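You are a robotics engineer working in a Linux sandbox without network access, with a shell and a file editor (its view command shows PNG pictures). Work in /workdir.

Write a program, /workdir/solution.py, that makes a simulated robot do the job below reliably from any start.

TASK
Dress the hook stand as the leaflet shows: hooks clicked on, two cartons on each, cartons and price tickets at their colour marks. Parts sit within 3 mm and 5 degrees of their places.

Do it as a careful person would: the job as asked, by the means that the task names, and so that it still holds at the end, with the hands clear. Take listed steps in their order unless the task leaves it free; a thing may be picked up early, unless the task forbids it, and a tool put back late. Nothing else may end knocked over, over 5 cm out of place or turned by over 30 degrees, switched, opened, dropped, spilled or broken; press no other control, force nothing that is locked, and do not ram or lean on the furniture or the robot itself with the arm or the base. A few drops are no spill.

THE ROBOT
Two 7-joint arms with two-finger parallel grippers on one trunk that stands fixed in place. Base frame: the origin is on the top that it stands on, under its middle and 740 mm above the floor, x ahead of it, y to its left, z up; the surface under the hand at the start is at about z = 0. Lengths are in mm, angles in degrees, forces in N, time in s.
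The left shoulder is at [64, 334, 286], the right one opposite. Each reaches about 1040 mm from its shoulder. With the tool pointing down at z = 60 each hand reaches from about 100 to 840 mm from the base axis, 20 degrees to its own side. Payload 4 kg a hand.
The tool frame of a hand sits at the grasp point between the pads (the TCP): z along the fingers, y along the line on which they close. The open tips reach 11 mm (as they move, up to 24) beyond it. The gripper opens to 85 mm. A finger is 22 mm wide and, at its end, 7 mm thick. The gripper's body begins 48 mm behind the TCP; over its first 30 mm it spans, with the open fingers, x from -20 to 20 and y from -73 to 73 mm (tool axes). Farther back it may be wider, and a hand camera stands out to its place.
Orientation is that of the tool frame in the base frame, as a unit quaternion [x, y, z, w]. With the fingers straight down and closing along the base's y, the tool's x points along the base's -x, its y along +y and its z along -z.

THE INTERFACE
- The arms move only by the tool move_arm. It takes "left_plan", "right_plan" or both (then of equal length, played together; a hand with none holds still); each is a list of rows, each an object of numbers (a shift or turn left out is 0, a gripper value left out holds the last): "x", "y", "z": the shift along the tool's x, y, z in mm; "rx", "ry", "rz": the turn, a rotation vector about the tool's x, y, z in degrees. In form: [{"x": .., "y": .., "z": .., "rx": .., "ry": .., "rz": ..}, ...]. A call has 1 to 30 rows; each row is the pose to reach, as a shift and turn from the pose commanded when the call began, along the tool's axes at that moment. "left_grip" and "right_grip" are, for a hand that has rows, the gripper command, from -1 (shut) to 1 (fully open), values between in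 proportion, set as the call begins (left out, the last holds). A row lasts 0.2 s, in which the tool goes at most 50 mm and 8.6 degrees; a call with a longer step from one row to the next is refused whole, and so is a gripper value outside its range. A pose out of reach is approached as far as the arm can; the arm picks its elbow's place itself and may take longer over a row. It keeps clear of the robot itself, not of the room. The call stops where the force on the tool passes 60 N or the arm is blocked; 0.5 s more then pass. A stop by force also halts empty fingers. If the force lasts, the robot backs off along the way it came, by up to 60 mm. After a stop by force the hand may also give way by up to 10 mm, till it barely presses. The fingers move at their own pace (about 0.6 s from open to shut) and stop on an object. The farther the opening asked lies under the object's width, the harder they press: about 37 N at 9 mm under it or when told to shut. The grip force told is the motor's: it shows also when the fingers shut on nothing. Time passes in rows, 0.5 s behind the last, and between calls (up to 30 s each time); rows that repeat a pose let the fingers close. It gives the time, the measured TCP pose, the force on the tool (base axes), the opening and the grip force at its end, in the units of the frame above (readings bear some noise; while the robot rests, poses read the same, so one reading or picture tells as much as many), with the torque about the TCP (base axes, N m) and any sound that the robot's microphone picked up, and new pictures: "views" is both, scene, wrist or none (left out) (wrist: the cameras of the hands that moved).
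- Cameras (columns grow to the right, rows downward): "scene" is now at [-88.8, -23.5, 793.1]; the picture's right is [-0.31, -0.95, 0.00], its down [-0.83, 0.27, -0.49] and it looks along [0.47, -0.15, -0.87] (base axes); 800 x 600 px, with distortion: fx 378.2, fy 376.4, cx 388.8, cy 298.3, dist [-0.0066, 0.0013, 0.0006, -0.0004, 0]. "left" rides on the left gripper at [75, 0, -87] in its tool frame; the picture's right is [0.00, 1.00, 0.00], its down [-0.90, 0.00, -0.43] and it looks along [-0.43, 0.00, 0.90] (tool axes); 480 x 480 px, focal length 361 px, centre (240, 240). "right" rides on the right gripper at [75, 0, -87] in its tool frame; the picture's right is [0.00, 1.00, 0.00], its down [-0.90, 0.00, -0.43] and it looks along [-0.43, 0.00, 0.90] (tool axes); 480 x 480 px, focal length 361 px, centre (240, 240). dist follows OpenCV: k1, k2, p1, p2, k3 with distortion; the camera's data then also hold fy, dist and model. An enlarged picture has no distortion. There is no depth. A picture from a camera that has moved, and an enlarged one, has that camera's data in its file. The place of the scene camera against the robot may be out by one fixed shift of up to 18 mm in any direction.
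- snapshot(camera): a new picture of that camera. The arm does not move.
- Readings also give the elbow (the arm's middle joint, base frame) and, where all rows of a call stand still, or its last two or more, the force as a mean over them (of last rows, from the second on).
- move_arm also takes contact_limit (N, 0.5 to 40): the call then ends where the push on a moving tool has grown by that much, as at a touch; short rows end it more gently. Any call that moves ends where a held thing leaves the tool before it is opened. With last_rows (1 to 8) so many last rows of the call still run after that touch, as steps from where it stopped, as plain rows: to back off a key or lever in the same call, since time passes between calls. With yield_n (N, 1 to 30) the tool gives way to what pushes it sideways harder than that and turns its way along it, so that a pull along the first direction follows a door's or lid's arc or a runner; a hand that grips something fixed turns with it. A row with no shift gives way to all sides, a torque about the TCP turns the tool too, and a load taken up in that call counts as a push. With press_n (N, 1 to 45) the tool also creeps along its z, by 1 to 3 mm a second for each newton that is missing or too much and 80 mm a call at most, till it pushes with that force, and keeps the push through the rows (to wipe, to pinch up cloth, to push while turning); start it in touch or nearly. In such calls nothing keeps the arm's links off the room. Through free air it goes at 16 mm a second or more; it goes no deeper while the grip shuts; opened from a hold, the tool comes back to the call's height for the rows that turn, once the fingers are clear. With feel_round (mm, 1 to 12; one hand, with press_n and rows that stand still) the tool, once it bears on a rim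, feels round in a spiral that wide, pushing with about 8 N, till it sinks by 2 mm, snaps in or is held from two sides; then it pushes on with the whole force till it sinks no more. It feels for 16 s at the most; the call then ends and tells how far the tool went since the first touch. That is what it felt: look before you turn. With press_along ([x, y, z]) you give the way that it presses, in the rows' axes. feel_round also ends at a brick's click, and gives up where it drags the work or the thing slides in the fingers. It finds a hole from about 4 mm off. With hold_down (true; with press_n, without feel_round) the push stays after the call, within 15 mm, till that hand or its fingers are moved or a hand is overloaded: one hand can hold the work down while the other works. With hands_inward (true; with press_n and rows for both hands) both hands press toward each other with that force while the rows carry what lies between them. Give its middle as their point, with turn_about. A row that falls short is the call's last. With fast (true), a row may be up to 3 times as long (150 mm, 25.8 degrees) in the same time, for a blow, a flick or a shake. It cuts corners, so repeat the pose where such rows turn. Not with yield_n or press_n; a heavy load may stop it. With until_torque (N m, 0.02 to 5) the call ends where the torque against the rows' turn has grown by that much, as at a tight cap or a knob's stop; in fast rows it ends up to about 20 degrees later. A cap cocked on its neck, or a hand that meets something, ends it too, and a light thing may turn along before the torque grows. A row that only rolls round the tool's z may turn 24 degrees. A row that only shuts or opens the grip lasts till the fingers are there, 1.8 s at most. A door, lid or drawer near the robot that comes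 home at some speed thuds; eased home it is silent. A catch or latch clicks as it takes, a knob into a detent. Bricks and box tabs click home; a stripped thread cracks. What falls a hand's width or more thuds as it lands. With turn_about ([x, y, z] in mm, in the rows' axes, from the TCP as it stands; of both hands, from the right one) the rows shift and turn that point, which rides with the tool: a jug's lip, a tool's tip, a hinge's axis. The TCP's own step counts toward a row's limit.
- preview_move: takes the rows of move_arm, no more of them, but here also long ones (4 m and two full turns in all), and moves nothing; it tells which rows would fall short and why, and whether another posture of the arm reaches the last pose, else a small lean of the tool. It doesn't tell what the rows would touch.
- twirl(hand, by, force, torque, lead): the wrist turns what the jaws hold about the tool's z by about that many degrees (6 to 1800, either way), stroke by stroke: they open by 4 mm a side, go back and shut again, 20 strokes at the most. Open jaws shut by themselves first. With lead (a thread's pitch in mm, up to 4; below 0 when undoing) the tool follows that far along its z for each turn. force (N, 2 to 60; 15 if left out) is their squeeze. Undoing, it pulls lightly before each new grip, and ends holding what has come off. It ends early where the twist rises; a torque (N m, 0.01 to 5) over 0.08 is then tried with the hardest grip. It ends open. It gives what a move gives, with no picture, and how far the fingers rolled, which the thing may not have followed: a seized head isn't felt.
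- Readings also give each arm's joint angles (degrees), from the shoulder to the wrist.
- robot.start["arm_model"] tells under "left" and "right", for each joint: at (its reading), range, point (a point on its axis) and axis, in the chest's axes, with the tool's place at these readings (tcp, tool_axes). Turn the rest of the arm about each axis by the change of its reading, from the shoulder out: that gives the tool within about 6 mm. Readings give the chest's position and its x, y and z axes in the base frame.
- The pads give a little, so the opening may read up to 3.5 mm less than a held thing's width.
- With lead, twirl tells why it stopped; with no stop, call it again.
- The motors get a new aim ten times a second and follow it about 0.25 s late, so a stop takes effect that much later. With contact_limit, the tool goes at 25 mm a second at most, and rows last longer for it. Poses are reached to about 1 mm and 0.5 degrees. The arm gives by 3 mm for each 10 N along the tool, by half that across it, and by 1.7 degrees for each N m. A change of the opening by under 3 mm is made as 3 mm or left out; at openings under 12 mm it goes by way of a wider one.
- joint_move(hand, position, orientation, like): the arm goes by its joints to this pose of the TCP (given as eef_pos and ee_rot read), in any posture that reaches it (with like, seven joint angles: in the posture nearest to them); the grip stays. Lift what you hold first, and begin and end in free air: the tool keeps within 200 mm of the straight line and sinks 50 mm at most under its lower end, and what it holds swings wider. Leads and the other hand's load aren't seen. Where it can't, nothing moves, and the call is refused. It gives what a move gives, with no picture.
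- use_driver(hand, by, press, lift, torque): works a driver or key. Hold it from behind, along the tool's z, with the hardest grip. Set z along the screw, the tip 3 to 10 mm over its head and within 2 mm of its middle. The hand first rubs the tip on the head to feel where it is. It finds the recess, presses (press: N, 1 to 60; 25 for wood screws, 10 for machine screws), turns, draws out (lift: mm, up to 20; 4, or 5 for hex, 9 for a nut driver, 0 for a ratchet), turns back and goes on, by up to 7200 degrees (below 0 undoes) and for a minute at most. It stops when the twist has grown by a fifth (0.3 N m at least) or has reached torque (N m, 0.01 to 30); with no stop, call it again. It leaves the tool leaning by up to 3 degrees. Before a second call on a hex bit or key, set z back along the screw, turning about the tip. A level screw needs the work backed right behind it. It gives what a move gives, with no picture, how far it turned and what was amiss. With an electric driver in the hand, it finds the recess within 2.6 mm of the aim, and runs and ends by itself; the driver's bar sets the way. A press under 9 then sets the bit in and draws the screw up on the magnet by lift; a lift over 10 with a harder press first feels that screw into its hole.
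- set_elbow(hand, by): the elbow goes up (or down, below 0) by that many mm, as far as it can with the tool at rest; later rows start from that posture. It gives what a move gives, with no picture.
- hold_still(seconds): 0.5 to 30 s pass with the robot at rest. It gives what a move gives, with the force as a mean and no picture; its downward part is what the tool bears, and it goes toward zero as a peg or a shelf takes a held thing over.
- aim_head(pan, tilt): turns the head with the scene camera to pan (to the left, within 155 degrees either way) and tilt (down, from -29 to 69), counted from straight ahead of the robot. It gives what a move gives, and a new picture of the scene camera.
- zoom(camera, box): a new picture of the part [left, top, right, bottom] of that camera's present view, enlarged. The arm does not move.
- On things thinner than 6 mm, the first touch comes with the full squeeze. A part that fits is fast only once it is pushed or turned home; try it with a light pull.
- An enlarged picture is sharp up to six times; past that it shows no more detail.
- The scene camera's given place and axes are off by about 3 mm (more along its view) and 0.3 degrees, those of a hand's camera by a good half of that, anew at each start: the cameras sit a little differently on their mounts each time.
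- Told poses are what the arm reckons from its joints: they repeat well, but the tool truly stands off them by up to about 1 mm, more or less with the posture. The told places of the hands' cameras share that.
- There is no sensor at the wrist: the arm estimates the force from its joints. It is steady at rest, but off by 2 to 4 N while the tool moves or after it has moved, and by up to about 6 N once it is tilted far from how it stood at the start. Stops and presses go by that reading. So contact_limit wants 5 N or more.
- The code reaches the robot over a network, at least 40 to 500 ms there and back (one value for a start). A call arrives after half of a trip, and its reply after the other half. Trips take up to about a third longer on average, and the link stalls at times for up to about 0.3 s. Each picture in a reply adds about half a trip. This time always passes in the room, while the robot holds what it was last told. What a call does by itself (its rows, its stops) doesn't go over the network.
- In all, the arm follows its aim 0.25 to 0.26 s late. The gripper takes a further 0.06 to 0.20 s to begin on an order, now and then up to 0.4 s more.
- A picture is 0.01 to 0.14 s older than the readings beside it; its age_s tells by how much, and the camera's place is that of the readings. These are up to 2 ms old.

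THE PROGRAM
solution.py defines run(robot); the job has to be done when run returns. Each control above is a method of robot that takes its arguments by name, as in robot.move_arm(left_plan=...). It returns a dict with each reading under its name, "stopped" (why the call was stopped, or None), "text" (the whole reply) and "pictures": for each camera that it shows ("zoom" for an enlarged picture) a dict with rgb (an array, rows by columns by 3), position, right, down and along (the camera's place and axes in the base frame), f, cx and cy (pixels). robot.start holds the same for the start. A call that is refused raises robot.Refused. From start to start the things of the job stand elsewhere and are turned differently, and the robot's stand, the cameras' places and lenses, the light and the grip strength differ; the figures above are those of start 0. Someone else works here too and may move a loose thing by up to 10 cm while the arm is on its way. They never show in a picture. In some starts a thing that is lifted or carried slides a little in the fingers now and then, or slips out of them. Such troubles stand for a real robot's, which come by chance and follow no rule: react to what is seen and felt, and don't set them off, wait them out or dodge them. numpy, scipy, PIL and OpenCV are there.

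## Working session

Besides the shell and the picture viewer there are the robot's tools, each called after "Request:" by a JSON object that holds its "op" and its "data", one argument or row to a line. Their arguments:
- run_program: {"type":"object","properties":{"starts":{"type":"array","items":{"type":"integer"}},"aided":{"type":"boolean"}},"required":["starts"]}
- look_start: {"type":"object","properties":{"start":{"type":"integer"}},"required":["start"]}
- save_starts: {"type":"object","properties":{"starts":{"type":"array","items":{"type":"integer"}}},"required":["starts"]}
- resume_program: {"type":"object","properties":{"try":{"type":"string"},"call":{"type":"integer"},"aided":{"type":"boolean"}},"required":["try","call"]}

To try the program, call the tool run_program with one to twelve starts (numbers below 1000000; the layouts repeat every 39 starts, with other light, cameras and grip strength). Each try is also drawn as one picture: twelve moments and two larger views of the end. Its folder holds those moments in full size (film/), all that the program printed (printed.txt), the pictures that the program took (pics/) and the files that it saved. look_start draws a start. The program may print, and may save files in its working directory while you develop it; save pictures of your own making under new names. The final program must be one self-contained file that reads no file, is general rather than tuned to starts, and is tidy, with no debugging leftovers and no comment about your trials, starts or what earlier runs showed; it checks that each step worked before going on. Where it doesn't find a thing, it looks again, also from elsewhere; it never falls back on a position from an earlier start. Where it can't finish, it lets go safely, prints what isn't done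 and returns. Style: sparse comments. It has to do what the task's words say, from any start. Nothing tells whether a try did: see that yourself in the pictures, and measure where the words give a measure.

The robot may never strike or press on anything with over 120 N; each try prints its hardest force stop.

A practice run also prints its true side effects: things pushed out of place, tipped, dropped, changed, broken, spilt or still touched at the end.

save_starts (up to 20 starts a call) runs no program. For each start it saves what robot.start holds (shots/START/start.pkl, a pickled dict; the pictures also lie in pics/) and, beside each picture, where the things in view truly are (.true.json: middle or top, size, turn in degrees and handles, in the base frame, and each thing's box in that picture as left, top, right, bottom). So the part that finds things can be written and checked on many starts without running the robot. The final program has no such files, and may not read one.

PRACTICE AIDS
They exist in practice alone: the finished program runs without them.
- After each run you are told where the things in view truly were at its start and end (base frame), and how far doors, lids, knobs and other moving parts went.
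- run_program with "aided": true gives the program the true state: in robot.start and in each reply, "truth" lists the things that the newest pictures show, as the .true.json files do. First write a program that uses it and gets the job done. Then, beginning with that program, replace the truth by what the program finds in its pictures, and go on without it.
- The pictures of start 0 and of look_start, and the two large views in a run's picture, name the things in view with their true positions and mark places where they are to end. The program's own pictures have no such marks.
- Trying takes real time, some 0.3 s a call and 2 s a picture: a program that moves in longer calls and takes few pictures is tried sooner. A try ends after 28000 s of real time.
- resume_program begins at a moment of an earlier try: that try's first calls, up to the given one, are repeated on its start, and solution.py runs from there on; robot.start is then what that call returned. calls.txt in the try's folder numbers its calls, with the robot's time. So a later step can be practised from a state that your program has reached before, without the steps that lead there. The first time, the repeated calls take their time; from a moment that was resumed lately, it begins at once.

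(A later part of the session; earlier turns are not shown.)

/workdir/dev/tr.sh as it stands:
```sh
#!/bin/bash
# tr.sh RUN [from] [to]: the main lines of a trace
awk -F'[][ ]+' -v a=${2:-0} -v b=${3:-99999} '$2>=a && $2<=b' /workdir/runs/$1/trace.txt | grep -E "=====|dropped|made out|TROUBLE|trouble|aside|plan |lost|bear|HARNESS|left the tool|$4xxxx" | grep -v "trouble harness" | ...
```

Request:
{"op": "run_program", "data": {
  "starts": [42,74,58,39,40,41,43,44,45,46,47,48]
}}

```text
start 42: the program ran to its end; ended at 790 s after 407 calls; force stops 0; side effects: none; picture: runs/037_start42/film.png
truly, at the start (base frame, mm): plaster carton middle [429.0, -608.0, 49.0], turned 21.0 degrees; plaster carton middle [237.0, 52.0, 49.0], turned -66.0 degrees; plaster ticket middle [153.0, -140.0, 27.0], turned 77.0 degrees; floss carton middle [480.0, 64.0, 49.0], turned -101.0 degrees; floss carton middle [294.0, -656.0, 49.0], turned -164.0 degrees; floss ticket middle [223.0, -156.0, 27.0], turned 77.0 degrees; bud carton middle [417.0, -731.0, 49.0], turned 11.0 degrees; bud carton middle [299.0, 73.0, 49.0], turned 110.0 degrees; bud ticket middle [118.0, -131.0, 27.0], turned 77.0 degrees; hair tie carton middle [457.0, 181.0, 49.0], turned -19.0 degrees; hair tie carton middle [351.0, -578.0, 49.0], turned 91.0 degrees; hair tie ticket middle [188.0, -148.0, 27.0], turned 77.0 degrees; loop hook middle [466.0, -547.0, 11.0], turned 104.0 degrees; loop hook middle [273.0, -548.0, 11.0], turned 73.0 degrees; loop hook middle [372.0, -37.0, 11.0], turned 61.0 degrees; hook stand middle [355.0, -300.0, 90.0], turned 90.0 degrees
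truly, at the end (base frame, mm): plaster carton middle [360.0, -429.0, 119.0], turned 90.0 degrees; plaster carton middle [332.0, -429.0, 116.0], turned -90.0 degrees; plaster ticket middle [423.0, -429.0, 31.0], turned 89.0 degrees; floss carton middle [332.0, -343.0, 116.0], turned 90.0 degrees; floss carton middle [359.0, -343.0, 119.0], turned -90.0 degrees; floss ticket middle [423.0, -343.0, 31.0], turned -91.0 degrees; bud carton middle [333.0, -257.0, 117.0], turned -90.0 degrees; bud carton middle [360.0, -257.0, 119.0], turned 90.0 degrees; bud ticket middle [423.0, -257.0, 31.0], turned 90.0 degrees; hair tie carton middle [331.0, -171.0, 116.0], turned 90.0 degrees; hair tie carton middle [360.0, -171.0, 119.0], turned 90.0 degrees; hair tie ticket middle [423.0, -171.0, 31.0], turned -90.0 degrees; loop hook middle [344.0, -257.0, 165.0], turned 90.0 degrees; loop hook middle [344.0, -343.0, 165.0], turned 90.0 degrees; loop hook middle [344.0, -171.0, 165.0], turned 90.0 degrees; loop hook middle [344.0, -429.0, 165.0], turned 90.0 degrees
The stand is dressed.
calls 407 clock 790.1 cpu 84

start 74: the program ran to its end; ended at 1071 s after 564 calls; force stops 0; side effects: none; picture: runs/037_start74/film.png
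truly, at the start (base frame, mm): plaster carton middle [484.0, -530.0, 49.0], turned 91.0 degrees; plaster carton middle [257.0, 355.0, 49.0], turned 111.0 degrees; plaster ticket middle [124.0, -13.0, 27.0], turned 110.0 degrees; floss carton middle [423.0, 290.0, 49.0], turned -129.0 degrees; floss carton middle [441.0, -655.0, 49.0], turned 93.0 degrees; floss ticket middle [192.0, 11.0, 27.0], turned 110.0 degrees; bud carton middle [279.0, 151.0, 49.0], turned 130.0 degrees; bud ticket middle [91.0, -25.0, 27.0], turned 110.0 degrees; hair tie carton middle [496.0, 325.0, 49.0], turned 22.0 degrees; hair tie carton middle [385.0, -547.0, 49.0], turned -62.0 degrees; hair tie ticket middle [158.0, -1.0, 27.0], turned 110.0 degrees; loop hook middle [474.0, -451.0, 11.0], turned 100.0 degrees; loop hook middle [307.0, -467.0, 11.0], turned 77.0 degrees; loop hook middle [236.0, -563.0, 11.0], turned 91.0 degrees; loop hook middle [441.0, 104.0, 11.0], turned 88.0 degrees; hook stand middle [355.0, -200.0, 90.0], turned 90.0 degrees
truly, at the end (base frame, mm): plaster carton middle [333.0, -329.0, 117.0], turned 90.0 degrees; plaster carton middle [361.0, -329.0, 119.0], turned -90.0 degrees; plaster ticket middle [423.0, -329.0, 31.0], turned 90.0 degrees; floss carton middle [333.0, -243.0, 117.0], turned 90.0 degrees; floss carton middle [361.0, -243.0, 119.0], turned -90.0 degrees; floss ticket middle [423.0, -243.0, 31.0], turned 90.0 degrees; bud carton middle [361.0, -157.0, 119.0], turned -90.0 degrees; bud carton middle [333.0, -157.0, 117.0], turned 90.0 degrees; bud ticket middle [423.0, -157.0, 31.0], turned 90.0 degrees; hair tie carton middle [360.0, -70.0, 119.0], turned 90.0 degrees; hair tie carton middle [332.0, -70.0, 116.0], turned -90.0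 degrees; hair tie ticket middle [423.0, -72.0, 31.0], turned 89.0 degrees; loop hook middle [344.0, -71.0, 165.0], turned 90.0 degrees; loop hook middle [344.0, -157.0, 165.0], turned 90.0 degrees; loop hook middle [344.0, -329.0, 165.0], turned 90.0 degrees; loop hook middle [344.0, -243.0, 165.0], turned 90.0 degrees
The stand is dressed.
calls 564 clock 1071.1 cpu 149

start 58: the program ran to its end; ended at 869 s after 488 calls; force stops 0; side effects: none; picture: runs/037_start58/film.png
truly, at the start (base frame, mm): plaster carton middle [357.0, -197.0, 49.0], turned -171.0 degrees; plaster carton middle [181.0, 671.0, 49.0], turned -94.0 degrees; plaster ticket middle [77.0, 507.0, 27.0], turned 67.0 degrees; floss carton middle [378.0, 564.0, 49.0], turned 79.0 degrees; floss carton middle [254.0, -307.0, 49.0], turned -64.0 degrees; floss ticket middle [143.0, 478.0, 27.0], turned 67.0 degrees; bud carton middle [365.0, -280.0, 49.0], turned 83.0 degrees; bud carton middle [244.0, 598.0, 49.0], turned 37.0 degrees; bud ticket middle [44.0, 521.0, 27.0], turned 67.0 degrees; hair tie carton middle [275.0, 686.0, 49.0], turned -134.0 degrees; hair tie carton middle [262.0, -212.0, 49.0], turned -141.0 degrees; hair tie ticket middle [110.0, 493.0, 27.0], turned 67.0 degrees; loop hook middle [293.0, -111.0, 11.0], turned 88.0 degrees; loop hook middle [138.0, -58.0, 11.0], turned 59.0 degrees; loop hook middle [125.0, -164.0, 11.0], turned 62.0 degrees; loop hook middle [279.0, 460.0, 11.0], turned 73.0 degrees
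truly, at the end (base frame, mm): plaster carton middle [209.0, 71.0, 119.0], turned -90.0 degrees; plaster carton middle [181.0, 71.0, 116.0], turned -90.0 degrees; plaster ticket middle [273.0, 71.0, 31.0], turned -90.0 degrees; floss carton middle [182.0, 157.0, 116.0], turned -90.0 degrees; floss carton middle [210.0, 157.0, 119.0], turned -90.0 degrees; floss ticket middle [273.0, 157.0, 31.0], turned -90.0 degrees; bud carton middle [181.0, 243.0, 116.0], turned -90.0 degrees; bud carton middle [210.0, 243.0, 119.0], turned -90.0 degrees; bud ticket middle [273.0, 243.0, 31.0], turned -91.0 degrees; hair tie carton middle [210.0, 329.0, 119.0], turned 90.0 degrees; hair tie carton middle [181.0, 329.0, 116.0], turned 90.0 degrees; hair tie ticket middle [273.0, 329.0, 31.0], turned -90.0 degrees; loop hook middle [194.0, 71.0, 165.0], turned 89.0 degrees; loop hook middle [194.0, 329.0, 165.0], turned 90.0 degrees; loop hook middle [194.0, 243.0, 165.0], turned 90.0 degrees; loop hook middle [194.0, 157.0, 165.0], turned 90.0 degrees
The stand is dressed.
calls 488 clock 868.8 cpu 70

start 39: the program ran to its end; ended at 655 s after 357 calls; force stops 0; side effects: none; picture: runs/037_start39/film.png
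truly, at the start (base frame, mm): plaster carton middle [433.0, -698.0, 49.0], turned -33.0 degrees; plaster carton middle [294.0, 147.0, 49.0], turned -141.0 degrees; plaster ticket middle [165.0, -24.0, 27.0], turned 69.0 degrees; floss carton middle [437.0, -3.0, 49.0], turned 138.0 degrees; floss carton middle [390.0, -616.0, 49.0], turned -67.0 degrees; floss ticket middle [232.0, -50.0, 27.0], turned 69.0 degrees; bud carton middle [355.0, -726.0, 49.0], turned 159.0 degrees; bud carton middle [355.0, 81.0, 49.0], turned -159.0 degrees; bud ticket middle [132.0, -11.0, 27.0], turned 69.0 degrees; hair tie carton middle [313.0, 249.0, 49.0], turned 47.0 degrees; hair tie carton middle [284.0, -619.0, 49.0], turned 81.0 degrees; hair tie ticket middle [199.0, -37.0, 27.0], turned 69.0 degrees; loop hook middle [413.0, -535.0, 11.0], turned 90.0 degrees; loop hook middle [245.0, -539.0, 11.0], turned 75.0 degrees; loop hook middle [188.0, -618.0, 11.0], turned 97.0 degrees; loop hook middle [365.0, -65.0, 11.0], turned 97.0 degrees
truly, at the end (base frame, mm): plaster carton middle [310.0, -429.0, 119.0], turned -90.0 degrees; plaster carton middle [282.0, -429.0, 116.0], turned 90.0 degrees; plaster ticket middle [373.0, -429.0, 31.0], turned 89.0 degrees; floss carton middle [310.0, -342.0, 119.0], turned -90.0 degrees; floss carton middle [283.0, -343.0, 117.0], turned -90.0 degrees; floss ticket middle [373.0, -343.0, 31.0], turned -90.0 degrees; bud carton middle [310.0, -257.0, 119.0], turned 90.0 degrees; bud carton middle [283.0, -256.0, 117.0], turned 90.0 degrees; bud ticket middle [373.0, -256.0, 31.0], turned 90.0 degrees; hair tie carton middle [282.0, -170.0, 116.0], turned -90.0 degrees; hair tie carton middle [311.0, -171.0, 119.0], turned 90.0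 degrees; hair tie ticket middle [373.0, -171.0, 31.0], turned 90.0 degrees; loop hook middle [294.0, -257.0, 165.0], turned 89.0 degrees; loop hook middle [294.0, -171.0, 165.0], turned 90.0 degrees; loop hook middle [294.0, -343.0, 165.0], turned 90.0 degrees; loop hook middle [294.0, -429.0, 165.0], turned 90.0 degrees
The stand is dressed.
calls 357 clock 655.2 cpu 44

start 40: the program ran to its end; ended at 618 s after 324 calls; force stops 0; side effects: none; picture: runs/037_start40/film.png
truly, at the start (base frame, mm): plaster carton middle [443.0, -644.0, 49.0], turned 20.0 degrees; plaster carton middle [185.0, 126.0, 49.0], turned 160.0 degrees; plaster ticket middle [157.0, -9.0, 27.0], turned 67.0 degrees; floss carton middle [415.0, -7.0, 49.0], turned 24.0 degrees; floss ticket middle [223.0, -37.0, 27.0], turned 67.0 degrees; bud carton middle [418.0, -785.0, 49.0], turned -171.0 degrees; bud carton middle [360.0, 67.0, 49.0], turned -19.0 degrees; bud ticket middle [124.0, 5.0, 27.0], turned 67.0 degrees; hair tie carton middle [310.0, 186.0, 49.0], turned -90.0 degrees; hair tie carton middle [240.0, -755.0, 49.0], turned 90.0 degrees; hair tie ticket middle [190.0, -23.0, 27.0], turned 67.0 degrees; loop hook middle [413.0, -572.0, 11.0], turned 104.0 degrees; loop hook middle [248.0, -550.0, 11.0], turned 103.0 degrees; loop hook middle [252.0, -617.0, 11.0], turned 98.0 degrees; loop hook middle [328.0, -70.0, 11.0], turned 86.0 degrees; hook stand middle [305.0, -300.0, 90.0], turned 90.0 degrees
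truly, at the end (base frame, mm): plaster carton middle [283.0, -429.0, 117.0], turned 90.0 degrees; plaster carton middle [311.0, -429.0, 119.0], turned 90.0 degrees; plaster ticket middle [373.0, -429.0, 31.0], turned 89.0 degrees; floss carton middle [310.0, -342.0, 119.0], turned -90.0 degrees; floss carton middle [281.0, -343.0, 116.0], turned -90.0 degrees; floss ticket middle [373.0, -343.0, 31.0], turned -91.0 degrees; bud carton middle [309.0, -257.0, 119.0], turned -90.0 degrees; bud carton middle [282.0, -257.0, 116.0], turned -90.0 degrees; bud ticket middle [373.0, -257.0, 31.0], turned 89.0 degrees; hair tie carton middle [311.0, -171.0, 119.0], turned -90.0 degrees; hair tie carton middle [282.0, -172.0, 116.0], turned 90.0 degrees; hair tie ticket middle [373.0, -171.0, 31.0], turned 90.0 degrees; loop hook middle [294.0, -430.0, 165.0], turned 89.0 degrees; loop hook middle [294.0, -171.0, 165.0], turned 90.0 degrees; loop hook middle [294.0, -343.0, 165.0], turned 90.0 degrees; loop hook middle [294.0, -256.0, 165.0], turned 91.0 degrees
The stand is dressed.
calls 324 clock 617.6 cpu 49

start 41: the program ran to its end; ended at 651 s after 360 calls; force stops 0; side effects: none; picture: runs/037_start41/film.png
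truly, at the start (base frame, mm): plaster carton middle [330.0, -603.0, 49.0], turned -37.0 degrees; plaster carton middle [234.0, 208.0, 49.0], turned -98.0 degrees; plaster ticket middle [3.0, -121.0, 27.0], turned 86.0 degrees; floss carton middle [348.0, 49.0, 49.0], turned 144.0 degrees; floss carton middle [244.0, -648.0, 49.0], turned 8.0 degrees; floss ticket middle [75.0, -127.0, 27.0], turned 86.0 degrees; bud carton middle [332.0, -772.0, 49.0], turned -91.0 degrees; bud carton middle [308.0, 107.0, 49.0], turned -13.0 degrees; bud ticket middle [-33.0, -118.0, 27.0], turned 86.0 degrees; hair tie carton middle [313.0, 296.0, 49.0], turned 173.0 degrees; hair tie carton middle [274.0, -535.0, 49.0], turned 15.0 degrees; hair tie ticket middle [39.0, -124.0, 27.0], turned 86.0 degrees; loop hook middle [384.0, -532.0, 11.0], turned 102.0 degrees; loop hook middle [142.0, -595.0, 11.0], turned 88.0 degrees; loop hook middle [256.0, -15.0, 11.0], turned 89.0 degrees; hook stand leaflet middle [-46.0, -629.0, 133.0], turned 83.0 degrees
truly, at the end (base frame, mm): plaster carton middle [260.0, -380.0, 119.0], turned -90.0 degrees; plaster carton middle [233.0, -379.0, 117.0], turned -90.0 degrees; plaster ticket middle [323.0, -379.0, 31.0], turned -91.0 degrees; floss carton middle [260.0, -294.0, 119.0], turned 90.0 degrees; floss carton middle [231.0, -293.0, 116.0], turned 90.0 degrees; floss ticket middle [323.0, -293.0, 31.0], turned -91.0 degrees; bud carton middle [260.0, -207.0, 119.0], turned -90.0 degrees; bud carton middle [232.0, -207.0, 116.0], turned -90.0 degrees; bud ticket middle [323.0, -207.0, 31.0], turned -90.0 degrees; hair tie carton middle [259.0, -121.0, 119.0], turned -90.0 degrees; hair tie carton middle [232.0, -121.0, 116.0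], turned 89.0 degrees; hair tie ticket middle [323.0, -121.0, 31.0], turned -91.0 degrees; loop hook middle [244.0, -293.0, 165.0], turned 90.0 degrees; loop hook middle [244.0, -121.0, 165.0], turned 90.0 degrees; loop hook middle [244.0, -380.0, 165.0], turned 89.0 degrees; loop hook middle [244.0, -207.0, 165.0], turned 90.0 degrees
The stand is dressed.
calls 360 clock 651.0 cpu 37

start 43: the program ran to its end; ended at 706 s after 417 calls; force stops 0; side effects: none; picture: runs/037_start43/film.png
truly, at the start (base frame, mm): plaster carton middle [319.0, -648.0, 49.0], turned 146.0 degrees; plaster carton middle [197.0, 223.0, 49.0], turned 122.0 degrees; plaster ticket middle [-6.0, -115.0, 27.0], turned 71.0 degrees; floss carton middle [307.0, 90.0, 49.0], turned 104.0 degrees; floss carton middle [200.0, -774.0, 49.0], turned -134.0 degrees; floss ticket middle [62.0, -138.0, 27.0], turned 71.0 degrees; bud carton middle [308.0, -788.0, 49.0], turned 139.0 degrees; bud carton middle [141.0, 15.0, 49.0], turned 19.0 degrees; bud ticket middle [-40.0, -103.0, 27.0], turned 71.0 degrees; hair tie carton middle [274.0, 267.0, 49.0], turned 40.0 degrees; hair tie carton middle [212.0, -575.0, 49.0], turned -148.0 degrees; hair tie ticket middle [28.0, -126.0, 27.0], turned 71.0 degrees; loop hook middle [334.0, -531.0, 11.0], turned 73.0 degrees; loop hook middle [94.0, -519.0, 11.0], turned 81.0 degrees; loop hook middle [37.0, -602.0, 11.0], turned 114.0 degrees; loop hook middle [274.0, 1.0, 11.0], turned 93.0 degrees
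truly, at the end (base frame, mm): plaster carton middle [210.0, -379.0, 119.0], turned 90.0 degrees; plaster carton middle [182.0, -379.0, 116.0], turned 90.0 degrees; plaster ticket middle [274.0, -379.0, 31.0], turned -90.0 degrees; floss carton middle [182.0, -292.0, 116.0], turned 90.0 degrees; floss carton middle [210.0, -293.0, 119.0], turned -90.0 degrees; floss ticket middle [273.0, -292.0, 31.0], turned -89.0 degrees; bud carton middle [182.0, -206.0, 116.0], turned 90.0 degrees; bud carton middle [210.0, -206.0, 119.0], turned -90.0 degrees; bud ticket middle [273.0, -207.0, 31.0], turned -91.0 degrees; hair tie carton middle [183.0, -120.0, 117.0], turned 90.0 degrees; hair tie carton middle [210.0, -121.0, 119.0], turned -90.0 degrees; hair tie ticket middle [273.0, -121.0, 31.0], turned -91.0 degrees; loop hook middle [194.0, -379.0, 165.0], turned 90.0 degrees; loop hook middle [194.0, -207.0, 165.0], turned 91.0 degrees; loop hook middle [194.0, -121.0, 165.0], turned 90.0 degrees; loop hook middle [194.0, -293.0, 165.0], turned 90.0 degrees
The stand is dressed.
calls 417 clock 705.5 cpu 61

start 44: the program ran to its end; ended at 648 s after 358 calls; force stops 0; side effects: none; picture: runs/037_start44/film.png
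truly, at the start (base frame, mm): plaster carton middle [385.0, -636.0, 49.0], turned -117.0 degrees; plaster carton middle [272.0, 233.0, 49.0], turned -46.0 degrees; plaster ticket middle [103.0, -150.0, 27.0], turned 110.0 degrees; floss carton middle [416.0, 53.0, 49.0], turned -39.0 degrees; floss carton middle [377.0, -711.0, 49.0], turned 58.0 degrees; floss ticket middle [171.0, -125.0, 27.0], turned 110.0 degrees; bud carton middle [285.0, -879.0, 49.0], turned -42.0 degrees; bud carton middle [264.0, 69.0, 49.0], turned -40.0 degrees; bud ticket middle [69.0, -162.0, 27.0], turned 110.0 degrees; hair tie carton middle [400.0, 194.0, 49.0], turned 67.0 degrees; hair tie carton middle [207.0, -707.0, 49.0], turned 68.0 degrees; hair tie ticket middle [137.0, -137.0, 27.0], turned 110.0 degrees; loop hook middle [406.0, -540.0, 11.0], turned 79.0 degrees; loop hook middle [179.0, -534.0, 11.0], turned 73.0 degrees; loop hook middle [179.0, -611.0, 11.0], turned 75.0 degrees; loop hook middle [329.0, -35.0, 11.0], turned 115.0 degrees
truly, at the end (base frame, mm): plaster carton middle [310.0, -429.0, 119.0], turned -90.0 degrees; plaster carton middle [283.0, -429.0, 117.0], turned 90.0 degrees; plaster ticket middle [373.0, -430.0, 31.0], turned 89.0 degrees; floss carton middle [282.0, -343.0, 116.0], turned -90.0 degrees; floss carton middle [310.0, -343.0, 119.0], turned 90.0 degrees; floss ticket middle [373.0, -343.0, 31.0], turned 89.0 degrees; bud carton middle [310.0, -257.0, 119.0], turned -90.0 degrees; bud carton middle [283.0, -257.0, 117.0], turned -90.0 degrees; bud ticket middle [373.0, -257.0, 31.0], turned 89.0 degrees; hair tie carton middle [282.0, -170.0, 116.0], turned -89.0 degrees; hair tie carton middle [310.0, -171.0, 119.0], turned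 -90.0 degrees; hair tie ticket middle [373.0, -172.0, 31.0], turned 90.0 degrees; loop hook middle [294.0, -257.0, 165.0], turned 90.0 degrees; loop hook middle [294.0, -343.0, 165.0], turned 90.0 degrees; loop hook middle [294.0, -429.0, 165.0], turned 91.0 degrees; loop hook middle [294.0, -171.0, 165.0], turned 90.0 degrees
The stand is dressed.
calls 358 clock 648.1 cpu 48

start 45: the program ran to its end; ended at 559 s after 288 calls; force stops 0; side effects: none; picture: runs/037_start45/film.png
truly, at the start (base frame, mm): plaster carton middle [449.0, -650.0, 49.0], turned 71.0 degrees; plaster carton middle [412.0, 239.0, 49.0], turned 111.0 degrees; plaster ticket middle [139.0, -13.0, 27.0], turned 100.0 degrees; floss carton middle [392.0, 23.0, 49.0], turned 101.0 degrees; floss carton middle [337.0, -720.0, 49.0], turned -75.0 degrees; floss ticket middle [210.0, -1.0, 27.0], turned 100.0 degrees; bud carton middle [446.0, -819.0, 49.0], turned -168.0 degrees; bud carton middle [400.0, 105.0, 49.0], turned 110.0 degrees; bud ticket middle [103.0, -19.0, 27.0], turned 100.0 degrees; hair tie carton middle [502.0, 157.0, 49.0], turned 33.0 degrees; hair tie carton middle [284.0, -567.0, 49.0], turned -92.0 degrees; hair tie ticket middle [174.0, -7.0, 27.0], turned 100.0 degrees; loop hook middle [456.0, -515.0, 11.0], turned 79.0 degrees; loop hook middle [316.0, -498.0, 11.0], turned 91.0 degrees; loop hook middle [202.0, -596.0, 11.0], turned 58.0 degrees; loop hook middle [488.0, -7.0, 11.0], turned 90.0 degrees
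truly, at the end (base frame, mm): plaster carton middle [332.0, -379.0, 116.0], turned 90.0 degrees; plaster carton middle [361.0, -379.0, 119.0], turned -90.0 degrees; plaster ticket middle [423.0, -379.0, 31.0], turned 89.0 degrees; floss carton middle [360.0, -293.0, 119.0], turned -91.0 degrees; floss carton middle [332.0, -293.0, 116.0], turned 90.0 degrees; floss ticket middle [423.0, -294.0, 31.0], turned 89.0 degrees; bud carton middle [333.0, -207.0, 116.0], turned 89.0 degrees; bud carton middle [361.0, -208.0, 119.0], turned 90.0 degrees; bud ticket middle [423.0, -208.0, 31.0], turned 89.0 degrees; hair tie carton middle [360.0, -120.0, 119.0], turned 90.0 degrees; hair tie carton middle [333.0, -122.0, 117.0], turned -90.0 degrees; hair tie ticket middle [423.0, -121.0, 31.0], turned 90.0 degrees; loop hook middle [344.0, -293.0, 165.0], turned 91.0 degrees; loop hook middle [344.0, -120.0, 165.0], turned 91.0 degrees; loop hook middle [344.0, -379.0, 165.0], turned 90.0 degrees; loop hook middle [344.0, -207.0, 165.0], turned 90.0 degrees
The stand is dressed.
calls 288 clock 559.1 cpu 33

start 46: the program ran to its end; ended at 747 s after 331 calls; force stops 0; side effects: none; picture: runs/037_start46/film.png
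truly, at the start (base frame, mm): plaster carton middle [420.0, -636.0, 49.0], turned 163.0 degrees; plaster carton middle [239.0, 128.0, 49.0], turned -178.0 degrees; plaster ticket middle [126.0, -2.0, 27.0], turned 125.0 degrees; floss carton middle [468.0, 0.0, 49.0], turned -77.0 degrees; floss carton middle [201.0, -629.0, 49.0], turned -10.0 degrees; floss ticket middle [186.0, 39.0, 27.0], turned 125.0 degrees; bud carton middle [286.0, -787.0, 49.0], turned 23.0 degrees; bud carton middle [430.0, 140.0, 49.0], turned -122.0 degrees; bud ticket middle [97.0, -23.0, 27.0], turned 125.0 degrees; hair tie carton middle [496.0, 92.0, 49.0], turned 61.0 degrees; hair tie carton middle [319.0, -647.0, 49.0], turned 93.0 degrees; hair tie ticket middle [156.0, 18.0, 27.0], turned 125.0 degrees; loop hook middle [479.0, -532.0, 11.0], turned 87.0 degrees; loop hook middle [316.0, -475.0, 11.0], turned 90.0 degrees; loop hook middle [230.0, -537.0, 11.0], turned 85.0 degrees; loop hook middle [349.0, -1.0, 11.0], turned 97.0 degrees
truly, at the end (base frame, mm): plaster carton middle [332.0, -379.0, 116.0], turned 89.0 degrees; plaster carton middle [360.0, -379.0, 119.0], turned 90.0 degrees; plaster ticket middle [423.0, -379.0, 31.0], turned 90.0 degrees; floss carton middle [332.0, -293.0, 116.0], turned 90.0 degrees; floss carton middle [360.0, -294.0, 119.0], turned -91.0 degrees; floss ticket middle [423.0, -293.0, 31.0], turned 91.0 degrees; bud carton middle [332.0, -207.0, 116.0], turned 90.0 degrees; bud carton middle [359.0, -207.0, 119.0], turned 90.0 degrees; bud ticket middle [423.0, -207.0, 31.0], turned 90.0 degrees; hair tie carton middle [360.0, -121.0, 119.0], turned -90.0 degrees; hair tie carton middle [332.0, -121.0, 116.0], turned 90.0 degrees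; hair tie ticket middle [423.0, -120.0, 31.0], turned 91.0 degrees; loop hook middle [344.0, -293.0, 165.0], turned 91.0 degrees; loop hook middle [344.0, -121.0, 165.0], turned 90.0 degrees; loop hook middle [344.0, -379.0, 165.0], turned 90.0 degrees; loop hook middle [344.0, -207.0, 165.0], turned 90.0 degrees
The stand is dressed.
calls 331 clock 746.7 cpu 54

start 47: the program ran to its end; ended at 509 s after 275 calls; force stops 0; side effects: none; picture: runs/037_start47/film.png
truly, at the start (base frame, mm): plaster carton middle [473.0, -616.0, 49.0], turned -144.0 degrees; plaster carton middle [481.0, 203.0, 49.0], turned 9.0 degrees; plaster ticket middle [160.0, 14.0, 27.0], turned 92.0 degrees; floss carton middle [456.0, 3.0, 49.0], turned 62.0 degrees; floss carton middle [321.0, -729.0, 49.0], turned -175.0 degrees; floss ticket middle [232.0, 17.0, 27.0], turned 92.0 degrees; bud carton middle [354.0, -640.0, 49.0], turned 5.0 degrees; bud carton middle [471.0, 109.0, 49.0], turned 43.0 degrees; bud ticket middle [124.0, 13.0, 27.0], turned 92.0 degrees; hair tie carton middle [392.0, 186.0, 49.0], turned -59.0 degrees; hair tie carton middle [354.0, -588.0, 49.0], turned -1.0 degrees; hair tie ticket middle [196.0, 16.0, 27.0], turned 92.0 degrees; loop hook middle [473.0, -505.0, 11.0], turned 80.0 degrees; loop hook middle [247.0, -510.0, 11.0], turned 108.0 degrees; loop hook middle [259.0, -572.0, 11.0], turned 91.0 degrees; loop hook middle [362.0, 21.0, 11.0], turned 74.0 degrees
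truly, at the end (base frame, mm): plaster carton middle [360.0, -379.0, 119.0], turned -90.0 degrees; plaster carton middle [332.0, -378.0, 116.0], turned 90.0 degrees; plaster ticket middle [423.0, -379.0, 31.0], turned 90.0 degrees; floss carton middle [360.0, -293.0, 119.0], turned -90.0 degrees; floss carton middle [333.0, -293.0, 117.0], turned -90.0 degrees; floss ticket middle [423.0, -293.0, 31.0], turned 91.0 degrees; bud carton middle [361.0, -207.0, 119.0], turned 90.0 degrees; bud carton middle [333.0, -207.0, 117.0], turned -89.0 degrees; bud ticket middle [423.0, -207.0, 31.0], turned 91.0 degrees; hair tie carton middle [332.0, -121.0, 116.0], turned 91.0 degrees; hair tie carton middle [360.0, -121.0, 119.0], turned -90.0 degrees; hair tie ticket middle [423.0, -121.0, 31.0], turned 91.0 degrees; loop hook middle [344.0, -378.0, 165.0], turned 91.0 degrees; loop hook middle [344.0, -207.0, 165.0], turned 90.0 degrees; loop hook middle [344.0, -120.0, 165.0], turned 91.0 degrees; loop hook middle [344.0, -293.0, 165.0], turned 91.0 degrees
The stand is dressed.
calls 275 clock 508.6 cpu 33

start 48: the program ran to its end; ended at 610 s after 286 calls; force stops 0; side effects: none; picture: runs/037_start48/film.png
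truly, at the start (base frame, mm): plaster carton middle [435.0, -631.0, 49.0], turned 145.0 degrees; plaster carton middle [272.0, 130.0, 49.0], turned -62.0 degrees; plaster ticket middle [131.0, -10.0, 27.0], turned 64.0 degrees; floss carton middle [464.0, 113.0, 49.0], turned 54.0 degrees; floss carton middle [308.0, -694.0, 49.0], turned 57.0 degrees; floss ticket middle [196.0, -41.0, 27.0], turned 64.0 degrees; bud carton middle [417.0, -758.0, 49.0], turned 55.0 degrees; bud carton middle [363.0, 123.0, 49.0], turned -94.0 degrees; bud ticket middle [98.0, 6.0, 27.0], turned 64.0 degrees; hair tie carton middle [455.0, 217.0, 49.0], turned 57.0 degrees; hair tie carton middle [332.0, -625.0, 49.0], turned 157.0 degrees; hair tie ticket middle [163.0, -25.0, 27.0], turned 64.0 degrees; loop hook middle [488.0, -498.0, 11.0], turned 99.0 degrees; loop hook middle [263.0, -495.0, 11.0], turned 118.0 degrees; loop hook middle [395.0, 25.0, 11.0], turned 104.0 degrees; hook stand middle [355.0, -250.0, 90.0], turned 90.0 degrees
truly, at the end (base frame, mm): plaster carton middle [333.0, -380.0, 117.0], turned 90.0 degrees; plaster carton middle [361.0, -379.0, 119.0], turned -91.0 degrees; plaster ticket middle [423.0, -380.0, 31.0], turned 90.0 degrees; floss carton middle [331.0, -294.0, 116.0], turned -90.0 degrees; floss carton middle [360.0, -293.0, 119.0], turned 90.0 degrees; floss ticket middle [423.0, -293.0, 31.0], turned -90.0 degrees; bud carton middle [332.0, -207.0, 116.0], turned 90.0 degrees; bud carton middle [361.0, -207.0, 119.0], turned -91.0 degrees; bud ticket middle [423.0, -207.0, 31.0], turned 90.0 degrees; hair tie carton middle [360.0, -121.0, 119.0], turned -90.0 degrees; hair tie carton middle [332.0, -121.0, 117.0], turned 90.0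 degrees; hair tie ticket middle [423.0, -121.0, 31.0], turned 90.0 degrees; loop hook middle [344.0, -379.0, 165.0], turned 89.0 degrees; loop hook middle [344.0, -121.0, 165.0], turned 90.0 degrees; loop hook middle [344.0, -293.0, 165.0], turned 91.0 degrees; loop hook middle [344.0, -208.0, 165.0], turned 89.0 degrees
The stand is dressed.
calls 286 clock 609.8 cpu 45
```

```bash
cd /workdir && ls runs/037_start74 && for s in 42 74 58 39 40 41 43 44 45 46 47 48; do echo "#### $s"; dev/tr.sh 037_start$s | grep -vE "=====|plan fit" | cut -c1-150; done
```

```text
calls.txt
film
film.png
pics
printed.txt
replies.pkl
solution.py
trace.txt
#### 42
[ 84  172.4] plan drag metal [92.1, -485.7, 1.0, -6.2, 5.5, 0.2] -43.0 [19.5, 39.9, 177.2] (6.0, 2) [107.0, -430.7, 1.0, -6.2, 5.5, 0.2]
[ 87  184.8]   bear [-1.1, 0.9, 0.9, -0.1, -0.2, -0.0] [1.8 1.5 0.4]
[107  218.1]   made out 284 metal [94.9, -472.2, 15.3, -14.5, 3.9, -89.8]
[107  218.1] plan drag metal [94.9, -472.2, 15.3, -14.5, 3.9, -89.8] -45.7 [42.1, -10.2, -100.6] (6.0, 2) [94.8, -447.2, 15.3, -14.5, 3.9, -89.8]
[110  231.9]   bear [-0.6, 0.5, 0.6, -0.4, -0.1, -0.2] [-0.3  1.   0.9]
[126  257.2]   made out 284 metal [97.0, -451.5, 15.5, -14.9, 3.9, -90.0]
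[126  257.2] plan shift metal [97.0, -451.5, 15.5, -14.9, 3.9, -90.0] -8.0 [32.0, 0.0, -90.0] (50, 2) [268.6, -816.5, 15.5, -24.8, 4.0, -90.0]
[140  286.2] TROUBLE there is no room to set the part down
[151  304.5] plan shift metal [108.6, 23.5, 15.5, -24.8, 4.0, -90.0] -1.2 [90.0, -52.0, 180.0] (36.3, 2) [100.1, 109.2, 0.6, 90.2, 5.0, 0.0]
[320  627.7] plan shift green [223.0, -154.7, 7.7, 167.3, 0.6, 0.0] 2.0 [-90.0, 8.0, 180.0] (25, 2) [180.0, 60.0, 0.0, 25.1, 0.0, 0.0]
[362  708.5] plan shift yellow [187.7, -146.3, 7.7, 166.8, -0.2, -0.4] 2.0 [-90.0, 8.0, 180.0] (25, 2) [180.0, 60.0, 0.0, 0.2, 0.0, 0.0]
#### 74
[ 37   80.4]   ! the held thing left the tool []
[ 37   80.4] TROUBLE the held thing left the tool
[ 39   82.8] dropped [ 197. -565.    0.]
[ 52  104.8]   made out 284 metal [191.8, -675.6, 7.3, -177.2, -89.8, 158.0]
[ 58  121.9]   ! the held thing left the tool ['heard: thud']
[ 58  121.9] TROUBLE the held thing left the tool
[ 60  124.3] dropped [401. 105.   0.]
[ 71  145.8]   made out 284 metal [403.3, 105.9, 1.1, -1.8, 5.3, -0.3]
[121  230.2] plan shift metal [191.8, -675.6, 7.3, -177.2, -89.8, 158.0] -8.0 [180.0, 68.0, -0.0] (52, 2) [250.9, -704.2, 7.2, -154.9, -90.0, 0.0]
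[126  238.1] TROUBLE the part is not as it seemed
[136  253.7]   made out 284 metal [192.0, -675.3, 7.5, -66.5, -89.8, 48.0]
[136  253.7] plan shift metal [192.0, -675.3, 7.5, -66.5, -89.8, 48.0] -8.0 [180.0, 68.0, -0.0] (52, 2) [250.9, -704.2, 7.2, -154.9, -90.0, 0.0]
[138  259.8] TROUBLE the part is not as it seemed
[150  280.8]   made out 284 metal [192.0, -675.6, 7.2, -111.6, -89.9, 92.7]
[150  280.8] plan shift metal [192.0, -675.6, 7.2, -111.6, -89.9, 92.7] -8.0 [180.0, 60.0, -0.0] (42, 2) [253.6, -707.7, 7.2, -129.9, -90.0, 0.0]
[152  287.3] TROUBLE the part is not as it seemed
[164  308.7]   made out 284 metal [192.0, -675.5, 7.0, -178.6, -89.8, 159.7]
[164  308.7] plan shift metal [192.0, -675.5, 7.0, -178.6, -89.8, 159.7] -8.0 [180.0, 60.0, -0.0] (42, 2) [253.6, -707.7, 7.2, -129.9, -90.0, 0.0]
[166  315.9] TROUBLE the part is not as it seemed
[178  337.6]   made out 284 metal [191.9, -675.5, 6.9, -123.9, -89.8, 105.3]
[178  337.6] plan shift metal [191.9, -675.5, 6.9, -123.9, -89.8, 105.3] -8.0 [180.0, 60.0, -0.0] (42, 2) [260.0, -690.0, 7.2, 90.1, -90.0, 0.0]
[180  344.8] TROUBLE the part is not as it seemed
[192  366.5]   made out 284 metal [192.1, -675.2, 6.8, -152.9, -89.8, 134.4]
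[192  366.5] plan shift metal [192.1, -675.2, 6.8, -152.9, -89.8, 134.4] -8.0 [180.0, 60.0, -0.0] (42, 2) [260.0, -690.0, 7.2, 90.1, -90.0, 0.0]
[194  373.5] TROUBLE the part is not as it seemed
[206  394.9]   made out 284 metal [192.3, -675.4, 7.0, -151.2, -89.7, 132.6]
[206  394.9] plan shift metal [192.3, -675.4, 7.0, -151.2, -89.7, 132.6] -8.0 [180.0, 52.0, -0.0] (52, 2) [226.4, -772.3, 7.2, 50.1, -90.0, 0.0]
[219  422.1] plan shift metal [226.4, -772.3, 7.2, 50.1, -90.0, 0.0] -3.1 [0.0, 41.0, 180.0] (42, 2) [189.2, -740.1, 0.6, 0.1, 5.0, 0.0]
[225  434.8] TROUBLE the part can't be made out in the hand
[228  441.5]   ! the held thing left the tool ['heard: thud']
[228  441.5] aside the held thing left the tool
[229  443.1] dropped [ 241. -680.    0.]
[239  462.1]   made out 284 metal [390.2, -700.8, 28.9, -56.7, 12.4, 179.3]
[239  462.1] plan shift metal [390.2, -700.8, 28.9, -56.7, 12.4, 179.3] -16.9 [-0.0, 20.0, 0.0] (36, 2) [275.6, -671.5, 28.9, 25.1, 13.0, 180.0]
[253  490.6] plan shift metal [275.5, -669.8, 29.1, 23.6, 12.9, 179.8] -13.8 [180.0, 40.0, -0.0] (52, 2) [293.6, -747.7, 7.2, -129.9, -90.0, 0.0]
[264  512.6]   ! the held thing left the tool ['heard: thud']
[264  512.6] TROUBLE the held thing left the tool
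[265  514.3] dropped [ 220. -641.    0.]
[275  531.0]   made out 284 metal [162.1, -591.3, 0.3, -166.3, 5.2, 0.8]
[275  531.0] plan drag metal [162.1, -591.3, 0.3, -166.3, 5.2, 0.8] -58.8 [166.4, 15.3, 179.5] (6.0, 2) [177.1, -591.2, 0.3, -166.3, 5.2, 0.8]
[278  548.8]   bear [0.6, -0.0, -0.7, 0.1, -0.1, 0.1] [-1.2  0.4  2.7]
[288  564.5]   made out 284 metal [159.5, -592.3, -0.4, -166.1, -0.5, -0.2]
[288  564.5] plan shift metal [159.5, -592.3, -0.4, -166.1, -0.5, -0.2] 2.0 [-180.0, 12.0, -180.0] (52, 2) [232.1, -713.1, 0.6, 25.1, 5.0, 0.0]
[343  661.8]   ! the held thing left the tool ['heard: thud']
[343  661.8] trouble the held thing left the tool
[344  663.4] dropped [ 422. -337.    0.]
[359  684.7]   made out 372 green [467.8, -412.9, 10.7, 70.6, -89.4, 67.5]
[359  684.7] plan shift green [423.6, 289.7, 0.6, 141.4, -0.2, -0.2] 2.0 [-90.0, -8.0, 180.0] (44, 2) [420.0, 100.0, 0.0, 0.1, 0.0, 0.0]
[398  762.1] trouble the part has slid
[444  844.9] plan shift green [468.0, -412.3, 9.8, 80.7, -89.2, 57.9] 2.0 [-180.0, -52.0, -180.0] (76, 2) [420.0, -500.0, 0.0, 50.1, 0.0, 0.0]
#### 58
[ 87  156.1]   ! the held thing left the tool []
[ 87  156.1] TROUBLE the held thing left the tool
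[ 89  160.2] dropped [103. -35.   0.]
[103  187.9]   made out 284 metal [102.8, -29.5, 1.6, -33.4, 5.3, -0.0]
[137  249.8] trouble the hook caught on the rail
[160  286.2]   ! the held thing left the tool ['heard: thud']
[160  286.2] trouble the held thing left the tool
[161  288.0] dropped [260.  64.   0.]
[172  307.5]   made out 372 red [308.1, 36.0, 10.3, -176.1, -89.1, -16.0]
[266  493.0] trouble the part has slid
[402  734.7] trouble the part has slid
[417  756.8] trouble the ticket caught on its slot
[433  779.3] trouble the ticket caught on its slot
#### 39
[ 72  133.7] plan shift metal [206.4, -528.1, 0.2, -14.3, 4.8, 0.3] 2.0 [-90.0, 8.0, 180.0] (36.3, 2) [189.2, -740.0, 0.6, 0.0, 5.0, 0.0]
[131  239.3]   ! the held thing left the tool ['heard: thud']
[131  239.3] trouble the held thing left the tool
[132  241.0] dropped [ 403. -131.    0.]
[147  262.7]   made out 372 green [436.6, -53.7, 10.5, -62.0, -89.2, -75.4]
[187  346.3] trouble the part has slid
[216  397.9] plan shift green [437.2, -54.2, 10.1, -73.9, -88.9, -63.3] -8.0 [-180.0, -88.0, 180.0] (76, 2) [425.0, 20.0, 11.0, 0.0, -90.0, 0.0]
[230  426.0] plan shift green [425.0, 20.0, 11.0, 0.0, -90.0, 0.0] 2.0 [-180.0, -48.0, -180.0] (76, 2) [380.0, 20.0, 0.0, 0.0, 0.0, 0.0]
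#### 40
[133  247.8]   ! the held thing left the tool ['heard: thud']
[133  247.8] trouble the held thing left the tool
[134  249.6] dropped [ 367. -281.    0.]
[153  279.4]   made out 372 blue [427.5, -285.2, 10.7, -88.8, -88.8, -14.3]
#### 41
[ 80  155.3] plan shift metal [120.6, -522.7, 0.1, 26.6, 5.3, 0.2] 2.0 [-90.0, 16.0, 180.0] (36.3, 2) [149.2, -779.9, 0.6, -0.1, 5.0, 0.0]
#### 43
[243  406.4] plan shift blue [139.5, 15.7, -0.2, 108.4, -0.0, 0.2] 2.0 [90.0, 0.0, 180.0] (44, 2) [180.0, 60.0, 0.0, -0.1, 0.0, 0.0]
[353  598.5] plan shift blue [-40.5, -101.1, 7.7, 161.0, -0.2, -0.3] -2.1 [90.0, -4.0, 180.0] (25, 2) [180.0, 60.0, 0.0, -0.1, 0.0, 0.0]
#### 44
[120  211.8]   ! the held thing left the tool []
[120  211.8] TROUBLE the held thing left the tool
[122  214.3] dropped [417.  53.   0.]
[132  232.2]   made out 372 green [416.7, 52.7, -0.7, 50.9, -0.1, -0.1]
[180  325.9] plan shift red [386.0, -636.9, 0.1, -27.3, -0.5, -0.2] 2.0 [90.0, 0.0, 180.0] (44, 2) [300.0, -620.0, 0.0, 0.0, 0.0, 0.0]
[202  366.4] trouble the part has slid
[281  509.8] plan shift green [173.3, -123.6, 7.7, 19.9, -0.3, -0.2] 2.0 [90.0, 8.0, 180.0] (25, 2) [180.0, 60.0, 0.0, 0.0, 0.0, 0.0]
[323  589.8] plan shift yellow [137.5, -136.1, 7.0, 19.7, -0.1, 0.5] 2.0 [90.0, 16.0, 180.0] (25, 2) [180.0, 60.0, 0.0, -0.0, 0.0, 0.0]
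#### 45
#### 46
[ 59  133.6]   ! the held thing left the tool []
[ 59  133.6] TROUBLE the held thing left the tool
[ 61  138.2] dropped [ 438. -533.    0.]
[ 71  156.2]   made out 284 metal [433.6, -533.0, 1.0, -7.3, 5.5, -0.3]
[103  225.3] plan shift metal [274.7, -476.5, 0.1, 0.4, 5.3, -0.2] 2.0 [-90.0, 16.0, 180.0] (36.3, 2) [349.2, -539.9, 0.6, -0.2, 5.0, 0.0]
[214  471.1] plan shift green [199.0, -631.4, -0.6, 80.2, 0.2, -0.1] 2.0 [0.0, 0.0, 180.0] (76, 2) [260.0, -700.0, 0.0, -0.2, 0.0, 0.0]
#### 47
#### 48
[226  479.9] plan shift green [195.0, -40.4, 8.0, 154.5, 0.1, -0.1] 2.0 [0.0, 0.0, 180.0] (72, 2) [300.0, 60.0, 0.0, 0.0, 0.0, 0.0]
```

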